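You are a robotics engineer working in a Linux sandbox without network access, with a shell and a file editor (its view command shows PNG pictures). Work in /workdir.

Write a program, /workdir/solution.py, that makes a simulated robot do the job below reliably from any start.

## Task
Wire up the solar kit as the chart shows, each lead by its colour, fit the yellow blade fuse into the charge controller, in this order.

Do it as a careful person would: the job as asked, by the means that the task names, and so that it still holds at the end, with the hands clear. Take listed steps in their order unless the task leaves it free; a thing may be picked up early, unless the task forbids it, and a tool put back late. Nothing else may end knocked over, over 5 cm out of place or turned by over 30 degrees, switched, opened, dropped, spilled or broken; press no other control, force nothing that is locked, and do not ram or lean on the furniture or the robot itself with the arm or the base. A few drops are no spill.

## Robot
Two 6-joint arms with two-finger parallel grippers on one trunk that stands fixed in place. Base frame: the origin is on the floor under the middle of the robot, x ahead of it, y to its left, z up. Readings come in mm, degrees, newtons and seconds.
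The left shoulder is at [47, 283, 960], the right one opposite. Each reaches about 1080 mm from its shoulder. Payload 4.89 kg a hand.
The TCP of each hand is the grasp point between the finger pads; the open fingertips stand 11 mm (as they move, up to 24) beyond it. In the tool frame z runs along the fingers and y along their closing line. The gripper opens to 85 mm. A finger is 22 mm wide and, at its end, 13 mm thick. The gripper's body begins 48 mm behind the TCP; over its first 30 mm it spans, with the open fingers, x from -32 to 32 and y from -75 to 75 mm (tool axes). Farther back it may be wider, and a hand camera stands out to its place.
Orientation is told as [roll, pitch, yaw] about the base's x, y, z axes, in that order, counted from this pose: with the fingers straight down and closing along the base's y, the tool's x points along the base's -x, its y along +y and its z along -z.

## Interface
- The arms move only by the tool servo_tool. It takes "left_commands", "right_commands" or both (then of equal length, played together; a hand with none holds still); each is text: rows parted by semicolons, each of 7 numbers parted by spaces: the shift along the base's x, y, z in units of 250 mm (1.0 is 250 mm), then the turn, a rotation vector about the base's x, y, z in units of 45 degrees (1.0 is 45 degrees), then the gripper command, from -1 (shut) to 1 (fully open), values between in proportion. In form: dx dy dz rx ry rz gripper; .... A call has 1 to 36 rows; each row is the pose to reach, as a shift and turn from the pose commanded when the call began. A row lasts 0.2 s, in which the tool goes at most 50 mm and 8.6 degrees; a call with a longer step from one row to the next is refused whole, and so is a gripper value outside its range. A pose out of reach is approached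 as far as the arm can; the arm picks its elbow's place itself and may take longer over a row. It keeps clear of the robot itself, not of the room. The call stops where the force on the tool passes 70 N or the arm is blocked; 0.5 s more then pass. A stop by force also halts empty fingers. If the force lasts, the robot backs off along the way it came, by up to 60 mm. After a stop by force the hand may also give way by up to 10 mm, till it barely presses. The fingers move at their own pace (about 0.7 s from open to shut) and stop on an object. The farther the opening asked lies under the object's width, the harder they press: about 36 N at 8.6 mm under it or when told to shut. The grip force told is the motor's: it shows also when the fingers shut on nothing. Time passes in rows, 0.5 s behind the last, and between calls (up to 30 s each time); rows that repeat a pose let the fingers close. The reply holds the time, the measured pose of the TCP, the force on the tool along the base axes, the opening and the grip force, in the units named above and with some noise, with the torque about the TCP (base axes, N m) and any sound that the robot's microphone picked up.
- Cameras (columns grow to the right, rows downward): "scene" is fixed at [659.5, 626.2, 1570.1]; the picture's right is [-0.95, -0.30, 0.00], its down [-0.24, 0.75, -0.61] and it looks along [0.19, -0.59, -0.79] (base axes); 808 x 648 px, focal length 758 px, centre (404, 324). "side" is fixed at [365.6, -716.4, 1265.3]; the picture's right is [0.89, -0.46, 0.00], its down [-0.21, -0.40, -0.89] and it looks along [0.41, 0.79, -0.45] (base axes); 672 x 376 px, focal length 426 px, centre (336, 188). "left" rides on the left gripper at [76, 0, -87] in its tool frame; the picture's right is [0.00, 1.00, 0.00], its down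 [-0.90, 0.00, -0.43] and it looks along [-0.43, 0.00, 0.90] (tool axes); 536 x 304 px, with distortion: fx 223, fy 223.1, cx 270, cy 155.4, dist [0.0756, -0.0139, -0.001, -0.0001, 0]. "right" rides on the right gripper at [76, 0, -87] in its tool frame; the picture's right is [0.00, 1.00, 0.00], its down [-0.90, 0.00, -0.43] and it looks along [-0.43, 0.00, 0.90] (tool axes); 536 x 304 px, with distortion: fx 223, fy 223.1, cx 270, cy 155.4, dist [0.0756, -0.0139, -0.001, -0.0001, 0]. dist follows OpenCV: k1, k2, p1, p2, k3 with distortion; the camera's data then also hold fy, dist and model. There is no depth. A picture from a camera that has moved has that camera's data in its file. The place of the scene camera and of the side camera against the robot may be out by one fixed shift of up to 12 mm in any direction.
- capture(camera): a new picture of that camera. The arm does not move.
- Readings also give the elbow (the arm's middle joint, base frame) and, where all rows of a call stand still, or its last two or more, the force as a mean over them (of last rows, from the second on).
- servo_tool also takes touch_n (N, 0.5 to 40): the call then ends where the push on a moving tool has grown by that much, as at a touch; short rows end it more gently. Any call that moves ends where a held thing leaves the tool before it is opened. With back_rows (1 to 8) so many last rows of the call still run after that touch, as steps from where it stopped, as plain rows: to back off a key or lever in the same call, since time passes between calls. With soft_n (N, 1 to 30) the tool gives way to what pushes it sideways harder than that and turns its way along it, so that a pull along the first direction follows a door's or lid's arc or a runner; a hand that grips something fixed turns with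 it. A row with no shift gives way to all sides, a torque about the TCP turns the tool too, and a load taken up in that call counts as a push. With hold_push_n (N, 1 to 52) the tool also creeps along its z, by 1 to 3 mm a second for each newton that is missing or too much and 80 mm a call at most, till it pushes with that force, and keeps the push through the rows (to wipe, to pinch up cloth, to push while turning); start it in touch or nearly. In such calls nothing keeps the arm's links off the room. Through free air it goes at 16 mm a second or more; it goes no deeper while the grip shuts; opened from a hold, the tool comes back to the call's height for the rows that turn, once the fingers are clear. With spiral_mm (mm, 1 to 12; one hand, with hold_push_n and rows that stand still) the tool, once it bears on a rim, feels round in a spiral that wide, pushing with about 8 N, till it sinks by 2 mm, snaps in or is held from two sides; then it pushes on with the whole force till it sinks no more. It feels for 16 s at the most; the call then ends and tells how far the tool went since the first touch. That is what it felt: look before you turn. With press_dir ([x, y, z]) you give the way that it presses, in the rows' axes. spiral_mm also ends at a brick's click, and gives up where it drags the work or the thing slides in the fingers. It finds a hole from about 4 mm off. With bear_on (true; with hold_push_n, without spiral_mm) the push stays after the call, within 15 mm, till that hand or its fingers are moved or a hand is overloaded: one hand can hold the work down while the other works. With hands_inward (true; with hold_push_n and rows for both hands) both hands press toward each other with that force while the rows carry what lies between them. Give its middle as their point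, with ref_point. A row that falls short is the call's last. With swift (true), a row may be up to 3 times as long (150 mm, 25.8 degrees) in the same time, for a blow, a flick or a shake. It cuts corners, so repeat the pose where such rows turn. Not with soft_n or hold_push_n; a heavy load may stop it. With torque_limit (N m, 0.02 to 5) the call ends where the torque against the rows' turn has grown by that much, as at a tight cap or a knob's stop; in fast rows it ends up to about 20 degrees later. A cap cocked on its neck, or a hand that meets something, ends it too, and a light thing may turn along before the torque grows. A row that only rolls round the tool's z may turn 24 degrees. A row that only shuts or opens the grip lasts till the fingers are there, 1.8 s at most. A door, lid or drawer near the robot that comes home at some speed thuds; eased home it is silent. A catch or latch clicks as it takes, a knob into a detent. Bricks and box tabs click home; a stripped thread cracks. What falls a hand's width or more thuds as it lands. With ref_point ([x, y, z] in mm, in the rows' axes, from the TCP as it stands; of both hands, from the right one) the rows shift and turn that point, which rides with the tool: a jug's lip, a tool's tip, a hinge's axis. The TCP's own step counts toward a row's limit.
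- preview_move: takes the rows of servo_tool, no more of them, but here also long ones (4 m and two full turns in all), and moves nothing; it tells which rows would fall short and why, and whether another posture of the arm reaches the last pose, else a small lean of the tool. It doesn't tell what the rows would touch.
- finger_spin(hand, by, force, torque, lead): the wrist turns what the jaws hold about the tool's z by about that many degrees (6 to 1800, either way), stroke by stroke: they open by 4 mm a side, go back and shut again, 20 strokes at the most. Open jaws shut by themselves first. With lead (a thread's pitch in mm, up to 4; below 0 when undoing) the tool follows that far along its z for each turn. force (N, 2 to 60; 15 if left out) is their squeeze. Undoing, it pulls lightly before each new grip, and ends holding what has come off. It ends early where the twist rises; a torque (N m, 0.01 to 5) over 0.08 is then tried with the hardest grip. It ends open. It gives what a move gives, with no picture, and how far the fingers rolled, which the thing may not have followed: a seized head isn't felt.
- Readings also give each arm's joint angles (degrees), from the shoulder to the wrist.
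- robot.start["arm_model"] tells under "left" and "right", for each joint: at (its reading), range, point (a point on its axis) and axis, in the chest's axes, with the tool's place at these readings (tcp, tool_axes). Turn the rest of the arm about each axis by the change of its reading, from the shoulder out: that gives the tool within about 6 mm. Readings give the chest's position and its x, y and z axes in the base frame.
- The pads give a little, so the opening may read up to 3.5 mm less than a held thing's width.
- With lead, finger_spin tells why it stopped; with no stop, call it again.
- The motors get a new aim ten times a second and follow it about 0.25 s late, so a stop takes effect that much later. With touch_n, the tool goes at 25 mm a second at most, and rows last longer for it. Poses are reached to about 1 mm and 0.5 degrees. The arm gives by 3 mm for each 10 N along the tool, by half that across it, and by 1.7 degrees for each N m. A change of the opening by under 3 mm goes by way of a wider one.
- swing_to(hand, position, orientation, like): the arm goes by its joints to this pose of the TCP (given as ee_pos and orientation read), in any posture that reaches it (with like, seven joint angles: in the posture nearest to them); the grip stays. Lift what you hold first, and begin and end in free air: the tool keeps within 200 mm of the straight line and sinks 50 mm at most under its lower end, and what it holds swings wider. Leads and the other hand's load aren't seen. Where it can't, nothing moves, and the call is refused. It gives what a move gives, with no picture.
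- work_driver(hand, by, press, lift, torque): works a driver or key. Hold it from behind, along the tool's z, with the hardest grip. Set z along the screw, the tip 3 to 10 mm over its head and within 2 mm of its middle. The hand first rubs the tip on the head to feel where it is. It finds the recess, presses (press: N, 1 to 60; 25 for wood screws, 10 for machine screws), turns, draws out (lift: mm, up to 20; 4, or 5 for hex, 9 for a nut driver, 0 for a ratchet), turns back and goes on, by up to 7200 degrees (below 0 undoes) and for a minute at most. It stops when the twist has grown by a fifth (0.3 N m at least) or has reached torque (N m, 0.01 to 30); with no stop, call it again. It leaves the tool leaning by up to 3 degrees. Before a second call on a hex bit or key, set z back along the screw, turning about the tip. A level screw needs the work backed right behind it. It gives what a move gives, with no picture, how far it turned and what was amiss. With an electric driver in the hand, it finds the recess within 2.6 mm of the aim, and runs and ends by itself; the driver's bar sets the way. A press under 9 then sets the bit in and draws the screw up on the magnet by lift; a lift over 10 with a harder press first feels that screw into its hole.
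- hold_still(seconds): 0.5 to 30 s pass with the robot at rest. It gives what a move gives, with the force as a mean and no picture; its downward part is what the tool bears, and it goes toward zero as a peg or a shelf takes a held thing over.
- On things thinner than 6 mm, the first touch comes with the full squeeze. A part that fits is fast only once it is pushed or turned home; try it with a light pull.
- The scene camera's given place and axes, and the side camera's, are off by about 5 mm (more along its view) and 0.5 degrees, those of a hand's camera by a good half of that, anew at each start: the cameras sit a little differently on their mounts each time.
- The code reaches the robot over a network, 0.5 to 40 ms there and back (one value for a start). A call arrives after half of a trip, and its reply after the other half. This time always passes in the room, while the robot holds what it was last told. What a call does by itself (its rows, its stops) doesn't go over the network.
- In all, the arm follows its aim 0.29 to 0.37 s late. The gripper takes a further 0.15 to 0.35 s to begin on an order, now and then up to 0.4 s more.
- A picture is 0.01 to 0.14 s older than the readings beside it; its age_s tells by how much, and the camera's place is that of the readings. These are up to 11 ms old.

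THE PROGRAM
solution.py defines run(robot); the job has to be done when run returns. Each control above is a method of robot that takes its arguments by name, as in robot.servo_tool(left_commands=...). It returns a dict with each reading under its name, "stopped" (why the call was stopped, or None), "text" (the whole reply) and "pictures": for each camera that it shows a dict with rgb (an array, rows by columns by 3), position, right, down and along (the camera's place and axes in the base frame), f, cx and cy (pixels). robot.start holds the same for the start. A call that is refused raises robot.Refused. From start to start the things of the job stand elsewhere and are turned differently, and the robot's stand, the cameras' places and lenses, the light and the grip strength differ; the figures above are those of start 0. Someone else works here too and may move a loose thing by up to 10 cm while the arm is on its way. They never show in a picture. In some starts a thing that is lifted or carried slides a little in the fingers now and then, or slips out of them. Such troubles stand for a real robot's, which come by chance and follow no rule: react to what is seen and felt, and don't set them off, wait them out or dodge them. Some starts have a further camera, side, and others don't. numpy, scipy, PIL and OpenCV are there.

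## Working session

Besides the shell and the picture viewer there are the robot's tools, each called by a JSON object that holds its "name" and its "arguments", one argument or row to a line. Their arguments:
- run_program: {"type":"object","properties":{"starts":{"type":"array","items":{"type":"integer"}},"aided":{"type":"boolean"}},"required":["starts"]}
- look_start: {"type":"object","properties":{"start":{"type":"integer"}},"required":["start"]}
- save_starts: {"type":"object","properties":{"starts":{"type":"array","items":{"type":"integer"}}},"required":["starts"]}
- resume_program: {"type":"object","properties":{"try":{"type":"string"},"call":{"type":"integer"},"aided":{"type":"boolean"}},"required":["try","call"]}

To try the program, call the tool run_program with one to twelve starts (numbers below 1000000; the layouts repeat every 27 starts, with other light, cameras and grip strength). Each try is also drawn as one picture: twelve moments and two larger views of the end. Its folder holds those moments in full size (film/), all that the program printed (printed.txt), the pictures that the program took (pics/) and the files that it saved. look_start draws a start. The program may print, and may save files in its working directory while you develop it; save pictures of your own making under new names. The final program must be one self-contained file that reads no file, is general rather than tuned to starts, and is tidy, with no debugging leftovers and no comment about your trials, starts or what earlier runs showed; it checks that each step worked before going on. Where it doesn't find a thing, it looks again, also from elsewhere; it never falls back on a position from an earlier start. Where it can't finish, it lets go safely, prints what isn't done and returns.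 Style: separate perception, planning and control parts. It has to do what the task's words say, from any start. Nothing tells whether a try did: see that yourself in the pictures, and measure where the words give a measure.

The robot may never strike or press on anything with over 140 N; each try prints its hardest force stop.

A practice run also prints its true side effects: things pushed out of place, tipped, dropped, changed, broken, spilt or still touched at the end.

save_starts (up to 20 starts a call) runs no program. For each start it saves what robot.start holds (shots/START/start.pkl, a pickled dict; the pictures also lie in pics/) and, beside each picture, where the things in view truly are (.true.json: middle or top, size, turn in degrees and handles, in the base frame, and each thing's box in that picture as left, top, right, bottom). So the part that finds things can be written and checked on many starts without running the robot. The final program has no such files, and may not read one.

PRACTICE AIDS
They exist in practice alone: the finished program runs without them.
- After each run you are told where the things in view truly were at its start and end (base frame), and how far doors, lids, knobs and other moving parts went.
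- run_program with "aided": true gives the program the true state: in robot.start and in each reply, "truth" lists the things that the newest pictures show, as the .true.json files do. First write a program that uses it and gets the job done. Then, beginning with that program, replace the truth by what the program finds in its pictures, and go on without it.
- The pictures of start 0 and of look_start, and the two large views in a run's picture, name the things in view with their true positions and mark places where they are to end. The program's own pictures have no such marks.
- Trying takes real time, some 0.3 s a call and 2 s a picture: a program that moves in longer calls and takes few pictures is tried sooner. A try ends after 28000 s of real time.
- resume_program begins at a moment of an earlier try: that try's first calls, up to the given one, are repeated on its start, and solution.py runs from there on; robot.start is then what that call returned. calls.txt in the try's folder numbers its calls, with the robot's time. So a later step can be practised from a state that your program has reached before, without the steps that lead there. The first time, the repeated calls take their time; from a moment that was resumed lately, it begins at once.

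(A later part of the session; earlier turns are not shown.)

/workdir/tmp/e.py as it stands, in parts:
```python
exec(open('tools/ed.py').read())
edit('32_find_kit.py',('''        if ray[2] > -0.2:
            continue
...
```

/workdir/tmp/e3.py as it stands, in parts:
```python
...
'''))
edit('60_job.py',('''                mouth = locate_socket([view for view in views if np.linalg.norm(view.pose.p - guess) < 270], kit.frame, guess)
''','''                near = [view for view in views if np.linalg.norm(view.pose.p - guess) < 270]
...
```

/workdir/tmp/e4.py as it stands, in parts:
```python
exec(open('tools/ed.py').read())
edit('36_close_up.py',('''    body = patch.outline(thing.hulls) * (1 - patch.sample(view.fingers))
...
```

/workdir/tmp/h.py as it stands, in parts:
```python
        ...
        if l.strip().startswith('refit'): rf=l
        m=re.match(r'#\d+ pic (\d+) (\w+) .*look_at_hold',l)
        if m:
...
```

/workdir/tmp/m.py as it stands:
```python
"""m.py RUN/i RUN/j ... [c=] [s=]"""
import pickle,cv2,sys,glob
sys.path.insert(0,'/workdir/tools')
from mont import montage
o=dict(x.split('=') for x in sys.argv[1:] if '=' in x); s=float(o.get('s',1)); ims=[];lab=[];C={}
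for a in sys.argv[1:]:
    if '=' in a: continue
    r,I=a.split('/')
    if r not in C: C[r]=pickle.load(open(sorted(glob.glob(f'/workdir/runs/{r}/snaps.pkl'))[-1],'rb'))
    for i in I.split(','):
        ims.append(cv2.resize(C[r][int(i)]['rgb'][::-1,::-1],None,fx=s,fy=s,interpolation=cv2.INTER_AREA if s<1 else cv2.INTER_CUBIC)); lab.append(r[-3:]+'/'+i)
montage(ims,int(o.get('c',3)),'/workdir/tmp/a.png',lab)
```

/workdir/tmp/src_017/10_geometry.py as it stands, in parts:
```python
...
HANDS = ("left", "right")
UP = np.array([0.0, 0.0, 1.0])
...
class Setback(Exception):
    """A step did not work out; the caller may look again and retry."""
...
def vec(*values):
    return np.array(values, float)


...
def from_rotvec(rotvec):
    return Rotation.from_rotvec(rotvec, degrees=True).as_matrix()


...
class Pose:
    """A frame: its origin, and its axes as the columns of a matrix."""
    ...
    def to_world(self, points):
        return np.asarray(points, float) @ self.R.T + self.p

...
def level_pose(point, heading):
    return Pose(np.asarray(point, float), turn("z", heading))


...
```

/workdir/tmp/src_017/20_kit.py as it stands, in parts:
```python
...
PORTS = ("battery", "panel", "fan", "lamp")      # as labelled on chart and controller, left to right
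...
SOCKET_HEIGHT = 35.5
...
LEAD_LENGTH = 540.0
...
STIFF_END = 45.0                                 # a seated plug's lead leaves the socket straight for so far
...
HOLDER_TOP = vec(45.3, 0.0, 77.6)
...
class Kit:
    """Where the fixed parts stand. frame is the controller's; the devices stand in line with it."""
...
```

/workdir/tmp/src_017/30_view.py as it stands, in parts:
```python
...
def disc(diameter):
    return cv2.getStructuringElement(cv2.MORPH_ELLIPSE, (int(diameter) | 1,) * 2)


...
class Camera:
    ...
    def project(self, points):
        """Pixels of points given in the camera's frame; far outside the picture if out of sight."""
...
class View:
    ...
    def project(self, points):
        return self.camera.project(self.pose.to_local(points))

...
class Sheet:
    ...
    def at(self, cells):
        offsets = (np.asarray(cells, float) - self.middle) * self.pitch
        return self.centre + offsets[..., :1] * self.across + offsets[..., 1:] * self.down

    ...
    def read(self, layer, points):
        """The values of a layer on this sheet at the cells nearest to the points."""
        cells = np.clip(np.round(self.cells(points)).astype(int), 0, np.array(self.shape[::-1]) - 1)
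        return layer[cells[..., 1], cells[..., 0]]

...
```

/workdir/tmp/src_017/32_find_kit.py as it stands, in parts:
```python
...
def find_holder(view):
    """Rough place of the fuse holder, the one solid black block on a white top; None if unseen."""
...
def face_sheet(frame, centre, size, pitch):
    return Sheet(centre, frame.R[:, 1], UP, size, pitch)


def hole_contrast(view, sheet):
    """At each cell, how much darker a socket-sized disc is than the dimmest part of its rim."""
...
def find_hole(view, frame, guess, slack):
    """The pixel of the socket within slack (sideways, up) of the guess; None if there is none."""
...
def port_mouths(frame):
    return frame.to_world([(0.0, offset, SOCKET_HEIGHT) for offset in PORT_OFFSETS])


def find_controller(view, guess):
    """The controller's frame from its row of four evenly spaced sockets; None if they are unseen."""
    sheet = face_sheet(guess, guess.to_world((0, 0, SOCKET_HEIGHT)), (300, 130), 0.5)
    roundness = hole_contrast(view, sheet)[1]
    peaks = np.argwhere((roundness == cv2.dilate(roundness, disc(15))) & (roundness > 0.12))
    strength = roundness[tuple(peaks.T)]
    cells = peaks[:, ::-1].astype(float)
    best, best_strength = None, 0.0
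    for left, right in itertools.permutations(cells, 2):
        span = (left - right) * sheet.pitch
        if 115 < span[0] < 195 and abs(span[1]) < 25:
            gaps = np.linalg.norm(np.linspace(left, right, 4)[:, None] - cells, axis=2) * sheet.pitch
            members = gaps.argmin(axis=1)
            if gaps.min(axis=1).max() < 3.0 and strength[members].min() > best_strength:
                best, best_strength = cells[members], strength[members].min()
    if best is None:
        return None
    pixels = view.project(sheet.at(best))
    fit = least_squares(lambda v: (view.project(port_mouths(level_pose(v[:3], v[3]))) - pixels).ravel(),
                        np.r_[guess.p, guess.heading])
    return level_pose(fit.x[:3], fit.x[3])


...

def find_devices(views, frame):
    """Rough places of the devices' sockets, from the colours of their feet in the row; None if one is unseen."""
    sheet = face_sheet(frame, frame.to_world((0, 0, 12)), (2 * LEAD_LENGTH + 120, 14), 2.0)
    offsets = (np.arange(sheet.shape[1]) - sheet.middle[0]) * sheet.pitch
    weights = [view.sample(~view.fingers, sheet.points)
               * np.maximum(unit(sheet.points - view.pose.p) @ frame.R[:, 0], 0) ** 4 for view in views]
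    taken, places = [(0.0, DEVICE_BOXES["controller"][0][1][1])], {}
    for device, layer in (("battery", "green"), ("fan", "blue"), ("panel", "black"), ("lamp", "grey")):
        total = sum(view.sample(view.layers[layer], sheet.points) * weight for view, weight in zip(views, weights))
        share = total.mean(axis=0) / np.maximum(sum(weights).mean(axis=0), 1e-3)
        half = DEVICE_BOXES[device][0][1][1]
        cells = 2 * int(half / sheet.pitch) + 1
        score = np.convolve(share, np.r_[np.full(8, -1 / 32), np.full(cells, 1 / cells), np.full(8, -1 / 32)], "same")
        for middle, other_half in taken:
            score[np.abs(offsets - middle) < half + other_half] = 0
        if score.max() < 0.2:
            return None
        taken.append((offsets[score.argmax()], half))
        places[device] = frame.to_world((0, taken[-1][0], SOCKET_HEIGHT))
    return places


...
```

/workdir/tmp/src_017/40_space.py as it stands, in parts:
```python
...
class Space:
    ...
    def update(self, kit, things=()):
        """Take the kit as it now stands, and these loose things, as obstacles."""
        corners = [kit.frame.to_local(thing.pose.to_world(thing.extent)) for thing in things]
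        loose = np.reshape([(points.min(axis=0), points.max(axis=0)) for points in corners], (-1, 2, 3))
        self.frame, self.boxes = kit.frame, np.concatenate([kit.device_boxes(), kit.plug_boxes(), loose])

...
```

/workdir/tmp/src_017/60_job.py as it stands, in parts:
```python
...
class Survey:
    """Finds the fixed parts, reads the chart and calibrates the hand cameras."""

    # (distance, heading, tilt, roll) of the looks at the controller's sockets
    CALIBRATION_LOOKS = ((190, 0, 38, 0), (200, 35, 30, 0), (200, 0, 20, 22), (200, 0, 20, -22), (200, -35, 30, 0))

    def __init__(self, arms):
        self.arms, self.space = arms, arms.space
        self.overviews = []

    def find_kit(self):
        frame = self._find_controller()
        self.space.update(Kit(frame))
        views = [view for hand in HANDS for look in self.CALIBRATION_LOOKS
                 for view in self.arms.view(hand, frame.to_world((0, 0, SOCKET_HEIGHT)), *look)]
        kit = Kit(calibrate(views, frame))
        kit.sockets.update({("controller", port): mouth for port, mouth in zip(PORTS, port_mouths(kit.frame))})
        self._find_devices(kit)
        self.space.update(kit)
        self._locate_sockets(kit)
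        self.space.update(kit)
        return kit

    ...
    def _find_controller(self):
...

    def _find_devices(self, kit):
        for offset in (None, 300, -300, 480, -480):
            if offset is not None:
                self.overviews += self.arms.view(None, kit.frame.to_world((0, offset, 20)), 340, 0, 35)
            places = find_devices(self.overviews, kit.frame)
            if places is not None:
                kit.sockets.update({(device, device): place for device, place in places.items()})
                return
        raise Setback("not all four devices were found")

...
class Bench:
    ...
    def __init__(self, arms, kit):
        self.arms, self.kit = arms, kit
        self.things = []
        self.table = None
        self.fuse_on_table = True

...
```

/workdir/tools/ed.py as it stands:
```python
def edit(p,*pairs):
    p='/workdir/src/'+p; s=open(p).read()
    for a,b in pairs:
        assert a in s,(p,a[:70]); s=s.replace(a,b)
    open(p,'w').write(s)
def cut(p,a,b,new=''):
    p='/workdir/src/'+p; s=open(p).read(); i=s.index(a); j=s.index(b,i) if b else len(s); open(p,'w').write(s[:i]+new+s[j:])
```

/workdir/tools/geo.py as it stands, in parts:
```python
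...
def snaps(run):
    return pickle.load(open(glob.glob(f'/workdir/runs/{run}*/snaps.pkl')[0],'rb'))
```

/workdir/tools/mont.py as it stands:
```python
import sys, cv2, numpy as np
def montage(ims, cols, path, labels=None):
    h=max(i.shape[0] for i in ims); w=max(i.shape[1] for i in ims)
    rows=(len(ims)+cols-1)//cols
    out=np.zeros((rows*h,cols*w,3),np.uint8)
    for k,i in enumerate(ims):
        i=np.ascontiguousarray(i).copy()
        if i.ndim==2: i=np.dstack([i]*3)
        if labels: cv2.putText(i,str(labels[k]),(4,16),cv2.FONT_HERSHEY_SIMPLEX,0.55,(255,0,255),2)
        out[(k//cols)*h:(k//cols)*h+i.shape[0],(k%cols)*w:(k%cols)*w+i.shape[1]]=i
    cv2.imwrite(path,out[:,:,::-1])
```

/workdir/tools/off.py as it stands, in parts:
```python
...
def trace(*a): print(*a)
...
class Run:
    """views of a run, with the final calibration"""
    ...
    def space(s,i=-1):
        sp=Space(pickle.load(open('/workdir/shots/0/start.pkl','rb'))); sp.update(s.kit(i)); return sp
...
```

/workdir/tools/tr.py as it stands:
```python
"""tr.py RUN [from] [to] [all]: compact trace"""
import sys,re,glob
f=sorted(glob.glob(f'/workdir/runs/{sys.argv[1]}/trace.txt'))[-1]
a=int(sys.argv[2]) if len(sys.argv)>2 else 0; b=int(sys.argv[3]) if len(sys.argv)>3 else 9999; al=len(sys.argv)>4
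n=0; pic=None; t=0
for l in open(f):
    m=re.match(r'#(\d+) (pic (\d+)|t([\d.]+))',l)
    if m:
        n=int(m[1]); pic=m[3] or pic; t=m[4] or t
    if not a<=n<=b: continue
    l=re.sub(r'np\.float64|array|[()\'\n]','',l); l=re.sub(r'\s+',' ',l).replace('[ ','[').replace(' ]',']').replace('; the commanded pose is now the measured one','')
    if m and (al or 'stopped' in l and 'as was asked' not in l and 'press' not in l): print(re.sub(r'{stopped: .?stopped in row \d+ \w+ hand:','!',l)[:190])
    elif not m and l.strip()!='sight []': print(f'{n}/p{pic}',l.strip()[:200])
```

```bash
cd /workdir; cat > tmp/e5.py <<'E'
exec(open('tools/ed.py').read())
cut('32_find_kit.py','def find_controller(','def find_devices(','''def find_ports(view, guess):
    """The pixels of the controller's row of four evenly spaced sockets; None if they are unseen."""
    sheet = face_sheet(guess, guess.to_world((0, 0, SOCKET_HEIGHT)), (300, 130), 0.5)
    roundness = hole_contrast(view, sheet)[1]
    peaks = np.argwhere((roundness == cv2.dilate(roundness, disc(15))) & (roundness > 0.12))
    strength = roundness[tuple(peaks.T)]
    cells = peaks[:, ::-1].astype(float)
    best, best_strength = None, 0.0
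    for left, right in itertools.permutations(cells, 2):
        span = (left - right) * sheet.pitch
        if 115 < span[0] < 195 and abs(span[1]) < 25:
            gaps = np.linalg.norm(np.linspace(left, right, 4)[:, None] - cells, axis=2) * sheet.pitch
            members = gaps.argmin(axis=1)
            if gaps.min(axis=1).max() < 3.0 and strength[members].min() > best_strength:
                best, best_strength = cells[members], strength[members].min()
    if best is None:
        return None
    pixels = [find_hole(view, guess, mouth, (2, 2)) for mouth in sheet.at(best)]
    return None if any(pixel is None for pixel in pixels) else np.array(pixels)


def find_controller(view, guess):
    """The controller's frame from one view of its sockets; None if they are unseen."""
    pixels = find_ports(view, guess)
    if pixels is None:
        return None
    fit = least_squares(lambda v: (view.project(port_mouths(level_pose(v[:3], v[3]))) - pixels).ravel(),
                        np.r_[guess.p, guess.heading])
    return level_pose(fit.x[:3], fit.x[3])


def calibrate(views, frame):
    """Fit the controller's frame and the cameras' mounts to the sockets as seen from many sides.

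    Returns the frame; None unless most views of each camera agree with the fit.
    """
    cameras = list({id(view.camera): view.camera for view in views}.values())
    sightings = [(view, find_ports(view, frame)) for view in views]
    sightings = [(view, pixels) for view, pixels in sightings if pixels is not None]

    def apply(values):
        for camera, error in zip(cameras, values[4:].reshape(-1, 6)):
            camera.mount = Pose(error[:3], from_rotvec(error[3:]))
        return level_pose(values[:3], values[3])

    def misses(values):
        mouths = port_mouths(apply(values))
        return np.array([view.project(mouths) - pixels for view, pixels in sightings])

    def residuals(values):
        return np.r_[misses(values).ravel() / 0.2, (values[4:].reshape(-1, 6) / (3, 3, 3, 0.3, 0.3, 0.3)).ravel()]

    start = np.r_[frame.p, frame.heading, np.zeros(6 * len(cameras))]
    rough = least_squares(residuals, start, loss="soft_l1", f_scale=2.0)
    fit = least_squares(residuals, rough.x, loss="cauchy", f_scale=3.0)
    agreeing = Counter(id(view.camera) for (view, _), miss in zip(sightings, misses(fit.x)) if np.abs(miss).max() < 1)
    trace("calibration", list(agreeing.values()), fit.x[4:])  #DEV
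    return apply(fit.x) if len(agreeing) == len(HANDS) and min(agreeing.values()) >= 4 else None


''')
cut('60_job.py','    # (distance, heading, tilt, roll) of the looks','    def __init__(self, arms):','''    # (heading, tilt, roll) of the looks at the controller's sockets
    CALIBRATION_LOOKS = ((0, 38, 0), (35, 30, 0), (0, 20, 22), (0, 20, -22), (-35, 30, 0))

''')
edit('60_job.py',('''        frame = self._find_controller()
        self.space.update(Kit(frame))
        views = [view for hand in HANDS for look in self.CALIBRATION_LOOKS
                 for view in self.arms.view(hand, frame.to_world((0, 0, SOCKET_HEIGHT)), *look)]
        kit = Kit(calibrate(views, frame))
''','''        kit = Kit(self._calibrate(self._find_controller()))
'''),('''    def _find_devices(self, kit):''','''    def _calibrate(self, rough):
        self.space.update(Kit(rough))
        views = []
        for distance in (200, 175, 240):
            views += [view for hand in HANDS for look in self.CALIBRATION_LOOKS
                      for view in self.arms.view(hand, rough.to_world((0, 0, SOCKET_HEIGHT)), distance, *look)]
            frame = calibrate(views, rough)
            if frame is not None:
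                return frame
        raise Setback("the views of the controller disagree")

    def _find_devices(self, kit):'''))
E
python3 tmp/e5.py; cat > tmp/cal.py <<'E'
exec(open('tools/off.py').read())
from multiprocessing import Pool
import io,contextlib
def one(d):
    cv2.setNumThreads(1)
    r=Run(d); old={h:(c.mount.p,c.mount.R) for h,c in r.cams.items()}
    for c in r.cams.values(): c.mount=Pose(np.zeros(3),np.eye(3))
    I=[i for i,p in enumerate(r.L) if p['name'].endswith('find_kit>view') or '_calibrate' in p['name']]
    if not I: return d+' none'
    V=[r.view(i) for i in range(I[-1]+1)]
    h=[x for x in map(find_holder,V[:2]) if x is not None]
    if not h: return d+' noholder'
    g=level_pose(h[0]-HOLDER_TOP+8*UP,0); fr=find_controller(V[I[0]-1],g)
    if fr is None: return d+' noctl'
    f=io.StringIO()
    with contextlib.redirect_stdout(f): fr2=calibrate([V[i] for i in I],fr)
    return '%s %s %s d%.1f'%(d[:3]+d[9:],None if fr2 is None else (fr2.p-vec(880,round(fr2.p[1]/50)*50,740)).round(1),f.getvalue().strip()[12:18],max(np.abs(c.mount.p-old[h][0]).max() for h,c in r.cams.items()))
D=[d.split('/')[1] for d in sorted(glob.glob('runs/*/snaps.pkl')) if d>='runs/012']
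with Pool(4) as P: print(' | '.join(P.map(one,D)))
E
nproc; time python3 tmp/cal.py
```

```text
2
0120 [-0.5 -1.4  0.2] [5, 5] d0.0 | 01212 [ 0.1 -0.8 -0. ] [5, 5] d0.0 | 01216 [-0.7 -0.4 -0.3] [5, 5] d0.3 | 01217 [-0.6  0.2 -0.3] [5, 5] d0.0 | 012_start2 noctl | 01220 [-0.9 -0.9 -0.1] [5, 5] d0.0 | 01225 [-0.  -0.9 -0.1] [5, 5] d0.0 | 012_start8 none | 01354 [-0.6 -0.2 -0.1] [5, 5] d0.0 | 01357 [-0.3 -0.3 -0.2] [5, 5] d0.0 | 01358 [-0.1  0.  -0.2] [5, 5] d0.0 | 013_start62 none | 01370 [-0.9 -0.4 -0.3] [5, 5] d0.0 | 01371 [-0.3  0.1 -0.2] [5, 5] d0.0 | 01373 [-0.7 -0.3 -0.1] [5, 4] d0.0 | 01375 [-0.  -0.6 -0.2] [5, 5] d0.1 | 0141 [-0.7  0.2 -0.1] [5, 5] d0.0 | 01411 [-0.9 -0.7 -0.2] [5, 5] d0.0 | 01413 [-0.4 -0.5 -0.2] [5, 5] d0.0 | 0147 [-0.2 -1.1 -0.3] [5, 5] d0.0 | 0151 [-0.7  0.2 -0. ] [5, 5] d0.0 | 01511 [-0.7 -0.6  0.1] [5, 5] d0.0 | 01513 [-0.2 -0.6  0.1] [5, 5] d0.0 | 0157 [ 0.  -0.8 -0.1] [5, 5] d0.0 | 016100 [-0.8  0.3  0.4] [5, 4] d0.0 | 016101 [-0.   0.1 -0.3] [5, 5] d0.0 | 016102 [-0.2 -0.2 -0.4] [5, 5] d0.0 | 01681 [-0.6 -1.  -0.3] [5, 5] d0.0 | 01683 [-0.2 -0.5 -0.3] [5, 5] d0.0 | 01685 [-0.2  0.5  0. ] [5, 5] d0.0 | 01689 [-0.5 -0.9 -0.6] [5, 5] d0.0 | 01698 [ 0.3 -0.5 -0.3] [5, 5] d0.0 | 0171013 [ 0.1  0.1 -0.1] [5, 5] d8.2 | 0171083 [-0.9 -0.1 -0.2] [5, 5] d0.0 | 0171179 [-0.6 -0.7 -0.1] [5, 5] d0.0 | 017282 [ 0.4 -0.6 -0.2] [5, 5] d0.0 | 017367 [ 0.1  0.1 -0.2] [5, 5] d0.0 | 017433 [-0.9 -0.6 -0.2] [5, 5] d1.0 | 017523 [-0.2 -1.   0. ] [5, 5] d0.0 | 017617 [-0.1 -0.6 -0.4] [5, 5] d0.0 | 017699 [ 0.4 -0.2 -0. ] [5, 5] d0.0 | 017781 [-0.8 -0.9 -0.2] [5, 5] d0.3 | 017863 [-0.3  0.1 -0.2] [5, 5] d0.0 | 017924 [-0.1 -0.  -0.2] [5, 5] d0.0
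real	1m23.953s
user	2m31.760s
sys	0m12.269s
```

```bash
cd /workdir; cat > tmp/t3.py <<'E'
exec(open('tools/off.py').read())
for d in ('012_start2','012_start8','013_start62'):
    r=Run(d)
    for c in r.cams.values(): c.mount=Pose(np.zeros(3),np.eye(3))
    print(d,len(r.L),[(i,p['name'][-16:]) for i,p in enumerate(r.L[:7])])
    V=[r.view(i) for i in range(min(6,len(r.L)))]
    H=[find_holder(v) for v in V[:2]]; print(H)
    for h in H:
        if h is not None: print([(f.p if (f:=find_controller(v,level_pose(h-HOLDER_TOP+8*UP,0))) else None) for v in V[2:]])
E
python3 tmp/t3.py; cat runs/012_start8/printed.txt runs/013_start62/printed.txt; grep -h "Setback\|SETB" -B6 runs/017_start433/trace.txt | cut -c1-230 | sed 's/wire_loose_leads>//;s/_carry_out>//'
```

```text
012_start2 114 [(0, 'roller>_overview'), (1, 'roller>_overview'), (2, '_controller>view'), (3, 'ind_devices>view'), (4, 'ind_devices>view'), (5, 'find_kit>view'), (6, 'find_kit>view')]
[array([927.3, -54.8, 809.6]), array([928.2, -46.4, 809.6])]
[array([879.1, -48.6, 740.8]), array([946.1, -84.1, 716.5]), None, array([877.6, -52.6, 740.1])]
[array([879.1, -48.6, 740.8]), array([946.6, -84.6, 716.2]), None, array([877.6, -52.6, 740.1])]
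012_start8 7 [(0, 'roller>_overview'), (1, 'roller>_overview'), (2, '_controller>view'), (3, 'ind_devices>view'), (4, 'ind_devices>view'), (5, 'ind_devices>view'), (6, 'ind_devices>view')]
[array([932.5,  -1.6, 809.6]), array([923.8,   0.5, 809.6])]
[array([876.8,  -1.8, 739.8]), array([886.6,  -2.5, 736.8]), None, None]
[array([876.8,  -1.8, 739.7]), array([887. ,  -2.8, 736.5]), None, None]
013_start62 2 [(0, 'roller>_overview'), (1, 'roller>_overview')]
[array([927.9,  -4.3, 809.6]), array([925.5,   3.1, 809.6])]
[]
[]
Given up: not all four devices were found
Not done: the whole job
real 29 s, sim 32 s, 7 pics
Given up: a hand was stopped on its way: stopped in row 9 (right hand): the force on the tool passed its limit at 70 N (the readings are from after the stop); the commanded pose is now the measured one
Not done: the whole job
real 11 s, sim 11 s, 2 pics
#182 t611.2 loose_leads>lay_aside>pinch>settle>move L [690.3, 267.0, 791.1] [0, -25, -64] F [0.1, -0.8, 0.4] o 28.0 g0 
#183 t612.4 loose_leads>lay_aside>pinch>settle>move L [689.3, 266.5, 791.2] [0, -25, -64] F [0.8, 0.7, -0.2] o 28.0 g0 
#184 t615.1 >lay_aside>pinch>probe L [693.3, 257.7, 771.5] [0, -25, -64] F [0.3, -0.3, 0.0] o 28.0 g0 
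#185 t616.9 o>lay_aside>pinch>grip L [693.2, 257.7, 771.5] [0, -25, -64] F [-0.1, -0.4, 0.4] o 13.9 g37 
#186 t618.6 do>lay_aside>lift>move L [681.4, 280.4, 826.5] [0, -25, -64] F [-0.8, 0.5, -1.3] o 13.9 g38 
#187 t624.9 o>lay_aside>hoist>move L [692.0, 279.6, 953.5] [10, -38, -45] F [3.0, 1.5, -3.1] o 13.9 g37 {'stopped': "stopped in row 6 (left hand): the force on the tool changed by as much as was asked; 
    SETBACK the left hand was stopped: stopped in row 6 (left hand): the force on the tool changed by as much as was asked; the commanded pose now lies on the row's line, as far along as the tool got
--
#197 t657.2 loose_leads>lay_aside>pinch>settle>move L [689.3, 300.0, 789.5] [0, -25, -56] F [0.6, -0.4, -0.2] o 28.1 g0 
#198 t658.4 loose_leads>lay_aside>pinch>settle>move L [690.4, 299.3, 788.5] [0, -25, -56] F [0.2, 0.8, 0.7] o 28.1 g0 
#199 t661.1 >lay_aside>pinch>probe L [696.5, 290.5, 768.6] [0, -25, -56] F [-0.6, -0.3, 0.5] o 28.1 g0 
#200 t663.0 o>lay_aside>pinch>grip L [696.5, 290.6, 768.6] [0, -25, -56] F [0.2, -0.3, 0.3] o 13.9 g38 
#201 t664.6 do>lay_aside>lift>move L [681.1, 311.7, 822.0] [0, -25, -56] F [0.4, -0.6, -0.4] o 13.9 g38 
#202 t670.5 o>lay_aside>hoist>move L [692.7, 312.2, 941.8] [8, -38, -40] F [2.9, 0.5, -3.2] o 13.9 g38 {'stopped': "stopped in row 6 (left hand): the force on the tool changed by as much as was asked; t
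    SETBACK the left hand was stopped: stopped in row 6 (left hand): the force on the tool changed by as much as was asked; the commanded pose now lies on the row's line, as far along as the tool got
```

```bash
cd /workdir; grep "^#" runs/013_start62/trace.txt | cut -c1-150; python3 tools/tr.py 017_start433 150 235 | grep -v "sight\|refit\|hold tr" | cut -c1-200; grep -n "pic" runs/017_start433/trace.txt | sed -n 50,66p | cut -d: -f2 | cut -c1-70
```

```text
#1 t2.8 find_kit>_find_controller>_overview>travel L [708.4, 219.7, 1028.8] [0, -25, 0] F [0.3, 0.3, 0.1] o 27.9 g0 
#1 t2.8 find_kit>_find_controller>_overview>travel R [708.2, -220.2, 1027.8] [0, -25, 0] F [0.5, -0.1, -0.2] o 28.4 g0 
#2 pic 0 left find_kit>_find_controller>_overview
#3 pic 1 right find_kit>_find_controller>_overview
#4 t5.7 find_kit>_find_controller>view>travel L [583.4, 445.0, 1065.5] [0, -8, 0] F [0.9, -0.3, 0.4] o 27.9 g0 {'stopped': 'stopped in row 9 (right ha
#4 t5.7 find_kit>_find_controller>view>travel R [916.6, -325.9, 958.7] [0, -40, 0] F [-3.5, -0.9, 1.2] o 28.4 g1 {'stopped': 'stopped in row 9 (right 
#5 t7.8 withdraw>travel L [529.8, 549.2, 1079.1] [0, 0, 0] F [0.2, 0.6, 0.3] o 27.9 g0 {'stops so far': '1, the hardest at 70 N'}
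#6 t11.4 withdraw>travel R [530.4, -547.0, 1080.6] [0, 0, 0] F [0.2, -0.5, -1.4] o 28.3 g0 {'stops so far': '1, the hardest at 70 N'}
150/p45 push to [0.3 -0.1 -0.9] snap
154/p46 plan yellow plug [692.9 509.6 747.2] fit, plug, 0, left, 0, 0, 25, 0, -2, 14, 1.5, None, panel, panel, None
169/p48 push to [0.1 0.1 -0.9] snap
177/p52 crossings {}
177/p52 order battery lamp
179/p53 plan white plug [698.7 247.4 747.2] carry, plug, 5, left, 0, 0, 25, 0, -2, 14, 4.6, [779. , 319.2, 747.2], 77, None, [674.3, -145.9, 1405.2]
187/p54 SETBACK the left hand was stopped: stopped in row 6 left hand: the force on the tool changed by as much as was asked; the commanded pose now lies on the rows line, as far along as the tool got
194/p55 plan white plug [702. 280.7 747.2] carry, plug, 0, left, 0, 0, 25, 0, -2, 14, 1.5, [779. , 319.2, 747.2], 77, None, [674.3, -145.9, 1405.2]
202/p56 SETBACK the left hand was stopped: stopped in row 6 left hand: the force on the tool changed by as much as was asked; the commanded pose now lies on the rows line, as far along as the tool got
209/p57 plan white plug [656.2 229.8 747.2] carry, plug, 0, left, 0, 0, 25, 0, -2, 14, 1.5, [779. , 319.2, 747.2], 77, None, [674.3, -145.9, 1405.2]
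231/p62 crossings {}
231/p62 order battery None
233/p63 plan red plug [787.3 -84.3 747.2] fit, plug, 5, left, 0, 0, 5, 0, -2, 14, 1.5, None, controller, battery, [688.9, 589.1, 1405.2]
#173 pic 49 left do>wire_loose_leads>take_stock>view_both
#174 pic 50 right do>wire_loose_leads>take_stock>view_both
#176 pic 51 left do>wire_loose_leads>take_stock>view_both
#177 pic 52 right do>wire_loose_leads>take_stock>view_both
#179 pic 53 left do>wire_loose_leads>lay_aside>find>view
#181 pic 54 left do>wire_loose_leads>lay_aside>_carry_out>close_in
#194 pic 55 left do>wire_loose_leads>lay_aside>find>view
#196 pic 56 left do>wire_loose_leads>lay_aside>_carry_out>close_in
#209 pic 57 left do>wire_loose_leads>lay_aside>find>view
#211 pic 58 left do>wire_loose_leads>lay_aside>_carry_out>close_in
#227 pic 59 left do>wire_loose_leads>take_stock>view_both
#228 pic 60 right do>wire_loose_leads>take_stock>view_both
#230 pic 61 left do>wire_loose_leads>take_stock>view_both
#231 pic 62 right do>wire_loose_leads>take_stock>view_both
#233 pic 63 right do>wire_loose_leads>find>view
#236 pic 64 left do>wire_loose_leads>_carry_out>close_in
#249 pic 65 left _loose_leads>_carry_out>plug_in>_insert>trace_hold
```

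```bash
cd /workdir; python3 tmp/m.py 013_start62/0,1 017_start433/49,53,54,55,56,57,59 c=3
```

```text
(no output)
```

View /workdir/tmp/a.png

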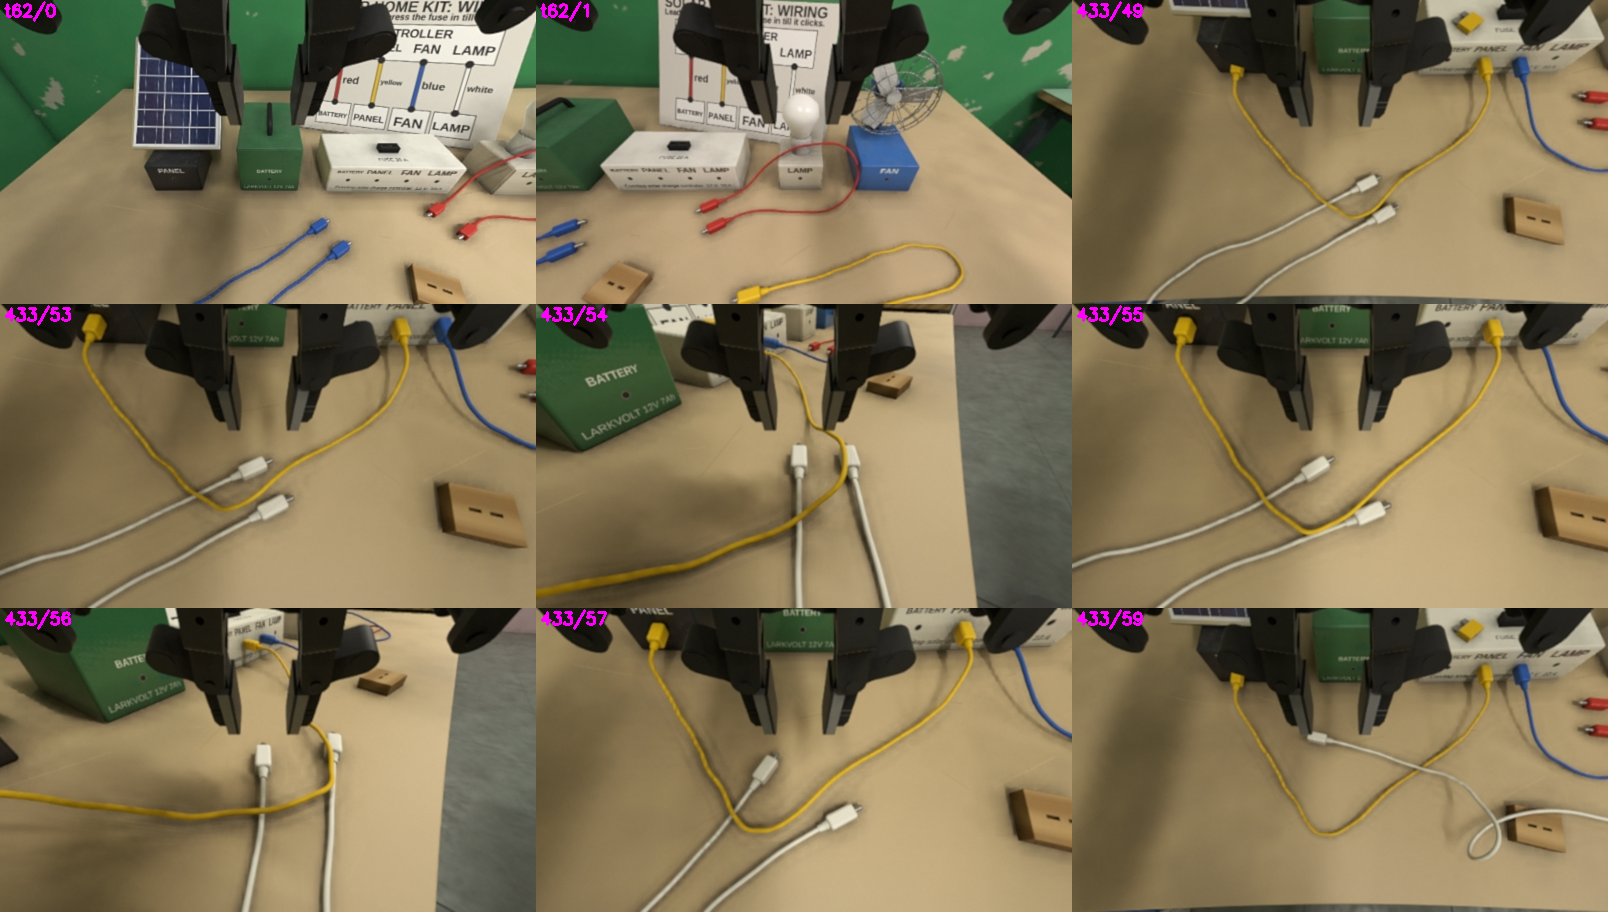

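```bash
cd /workdir; cat > tmp/inv.py <<'E'
exec(open('tools/off.py').read())
import re
for d in sorted(glob.glob('runs/01[67]*/trace.txt')):
    name=d.split('/')[1]; r=Run(name); pic=0; lines=open(d).read().split('\n'); out=[]
    for n,l in enumerate(lines):
        m=re.match(r'#\d+ pic (\d+)',l)
        if m: pic=int(m[1])
        m=re.match(r'\s+plan (\w+) plug \[\s*([-\d.]+)\s+([-\d.]+)',l)
        if m and '140' in l.split('array')[-1]:
            k=r.kit(pic); p=vec(float(m[2]),float(m[3]),745)
            res=next((('STOP' if 'stopped' in x else 'ok') for x in lines[n:n+16] if 'hoist>move' in x),'-')
            for port in PORTS:
                if (port,port) in k.seated and ('controller',port) in k.seated:
                    loc=(p-(k.sockets[port,port]+k.sockets['controller',port])/2); arm,half=LEAD_LENGTH/2-STIFF_END,abs(k.span(port))/2; depth=math.sqrt(arm**2-half**2)
                    o=(depth*abs(loc[1])-half*(loc[0]+STIFF_END+depth))/arm
                    if o<5: out.append('p%d %s in %s %.0f (%.0f,%.0f) %s'%(pic,m[1],port,o,loc[0],loc[1],res))
    if out: print(name,out)
E
python3 tmp/inv.py
```

```text
016_start100 ['p52 blue in panel -76 (-66,-25) ok']
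016_start101 ['p49 yellow in fan -7 (-173,6) ok']
016_start102 ['p69 red in panel -61 (-100,-6) ok']
016_start81 ['p65 red in fan -56 (-97,23) ok']
016_start85 ['p57 red in fan -99 (-53,6) ok']
016_start89 ['p47 blue in panel 1 (-112,-93) ok']
016_start98 ['p59 red in fan -9 (-116,72) ok']
017_start1083 ['p51 red in fan -43 (-93,47) ok']
017_start367 ['p52 red in fan 3 (-113,96) ok']
017_start433 ['p53 white in panel 4 (-180,-7) STOP', 'p63 red in fan -32 (-92,66) ok']
017_start523 ['p71 red in panel -58 (-100,-10) ok']
017_start617 ['p41 blue in panel -60 (-101,5) ok', 'p57 red in fan -46 (-61,81) ok']
017_start699 ['p57 red in fan -9 (-123,65) ok']
017_start863 ['p51 red in fan -69 (-59,48) ok']
017_start924 ['p57 red in fan -56 (-51,79) ok']
```

```bash
cd /workdir; grep -h "SETBACK" -B9 runs/017_start863/trace.txt | grep -v "settle\|sight" | cut -c1-200 | sed 's/wire_loose_leads>//;s/_carry_out>//'; python3 tools/tr.py 017_start523 45 80 | grep -v "sight" | cut -c1-200; grep -c "rock\|spiral" runs/01[67]*/trace.txt | grep -v ":0"
```

```text
#210 t741.9 do>close_in>travel L [530.4, 548.5, 1083.2] [0, 0, 0] F [-0.7, -0.6, 0.5] o 28.0 g0 
#211 t747.0 do>close_in>travel R [691.5, 93.6, 822.8] [0, -5, -109] F [-0.1, 0.4, -0.4] o 28.0 g0 
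#212 pic 62 right do>close_in
    refit [0. 0. 0.] m0.77 t1.04
#215 t753.2 do>pinch>probe R [694.1, 91.2, 776.9] [0, -5, -110] F [0.8, 0.0, 1.8] o 28.0 g0 {'stopped': "stopped in row 7 (right hand): the force on the tool changed by as 
    touch short 10.5
#216 t754.9 do>pinch>move R [693.6, 94.6, 820.4] [0, -5, -109] F [0.6, 0.0, -0.2] o 28.0 g0 
    SETBACK the fingers met something above the white plug
--
#220 t777.5 do>close_in>travel L [529.2, 547.8, 1083.2] [0, 0, 0] F [0.0, -0.9, -0.2] o 28.0 g0 
#221 t782.7 do>close_in>travel R [655.1, 123.3, 823.9] [0, -15, -108] F [1.4, 0.8, 0.1] o 28.0 g0 
#222 pic 64 right do>close_in
    refit [0. 0. 0.] m0.70 t0.89
#225 t789.1 do>pinch>probe R [653.1, 111.8, 779.1] [0, -15, -108] F [0.7, 0.2, 1.6] o 28.0 g0 {'stopped': "stopped in row 7 (right hand): the force on the tool changed by a
    touch short 8.4
#226 t790.8 do>pinch>move R [655.7, 123.8, 825.2] [0, -15, -108] F [0.3, -0.8, 0.1] o 28.0 g0 
    SETBACK the fingers met something above the white plug
48/p23 crossings {yellow, red: 2, red, yellow: 2, yellow, blue: 2}
50/p24 plan yellow fuse [809.2 172.3 744.5] carry, fuse, 16, left, 0, 0, 30, 0, 0, 14, 1.2, [909.9, 57. , 810.2], 40, None, None
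52/p25 refit [0. 0. 0.] m0.21 t0.87
52/p25 SETBACK the yellow fuse is no longer where it was
54/p26 plan yellow fuse [809.5 172.6 744.5] carry, fuse, 18, left, 180, 0, -30, 0, 0, 14, 1.2, [909.9, 57. , 810.2], 40, None, None
56/p27 refit [0. 0. 0.] m0.00 t1.52
56/p27 SETBACK the yellow fuse is no longer where it was
58/p28 plan yellow fuse [809.5 172.5 744.5] carry, fuse, 19, left, 90, 0, 25, 0, -1, 12, 5.6, [909.9, 57. , 810.2], -40, None, None
60/p29 refit [0. 0. 0.] m0.79 t1.06
79/p34 crossings {yellow, red: 2, red, yellow: 2}
79/p34 order fan None
runs/016_start100/trace.txt:4
runs/016_start81/trace.txt:1
runs/017_start282/trace.txt:2
runs/017_start617/trace.txt:2
runs/017_start781/trace.txt:4
runs/017_start924/trace.txt:2
```

```bash
cd /workdir; python3 tmp/m.py 017_start863/61,62,63,64,65,66 017_start523/24,25,27 c=3; python3 tools/tr.py 017_start863 200 250 | grep  "plan" | cut -c1-200
```

```text
209/p61 plan white plug [691.3 86.3 746.8] fit, plug, 6, right, 0, 0, 5, 0, -2, 14, 1.5, None, controller, lamp, [689.7, -539.9, 1404.8]
219/p63 plan white plug [648.7 101.6 746.8] fit, plug, 7, right, 0, 0, 15, 0, -2, 14, 4.6, None, controller, lamp, [689.7, -539.9, 1404.8]
229/p65 plan white plug [691.7 86.6 746.8] carry, plug, 16, right, 180, 0, 15, 0, 0, 14, 1.5, [629.7, 36.6, 746.8], -11, None, None
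246/p67 plan white plug [630.5 35.7 746.8] fit, plug, 1, right, 0, 0, 25, 0, -2, 14, 1.5, None, controller, lamp, [689.7, -539.9, 1404.8]
```

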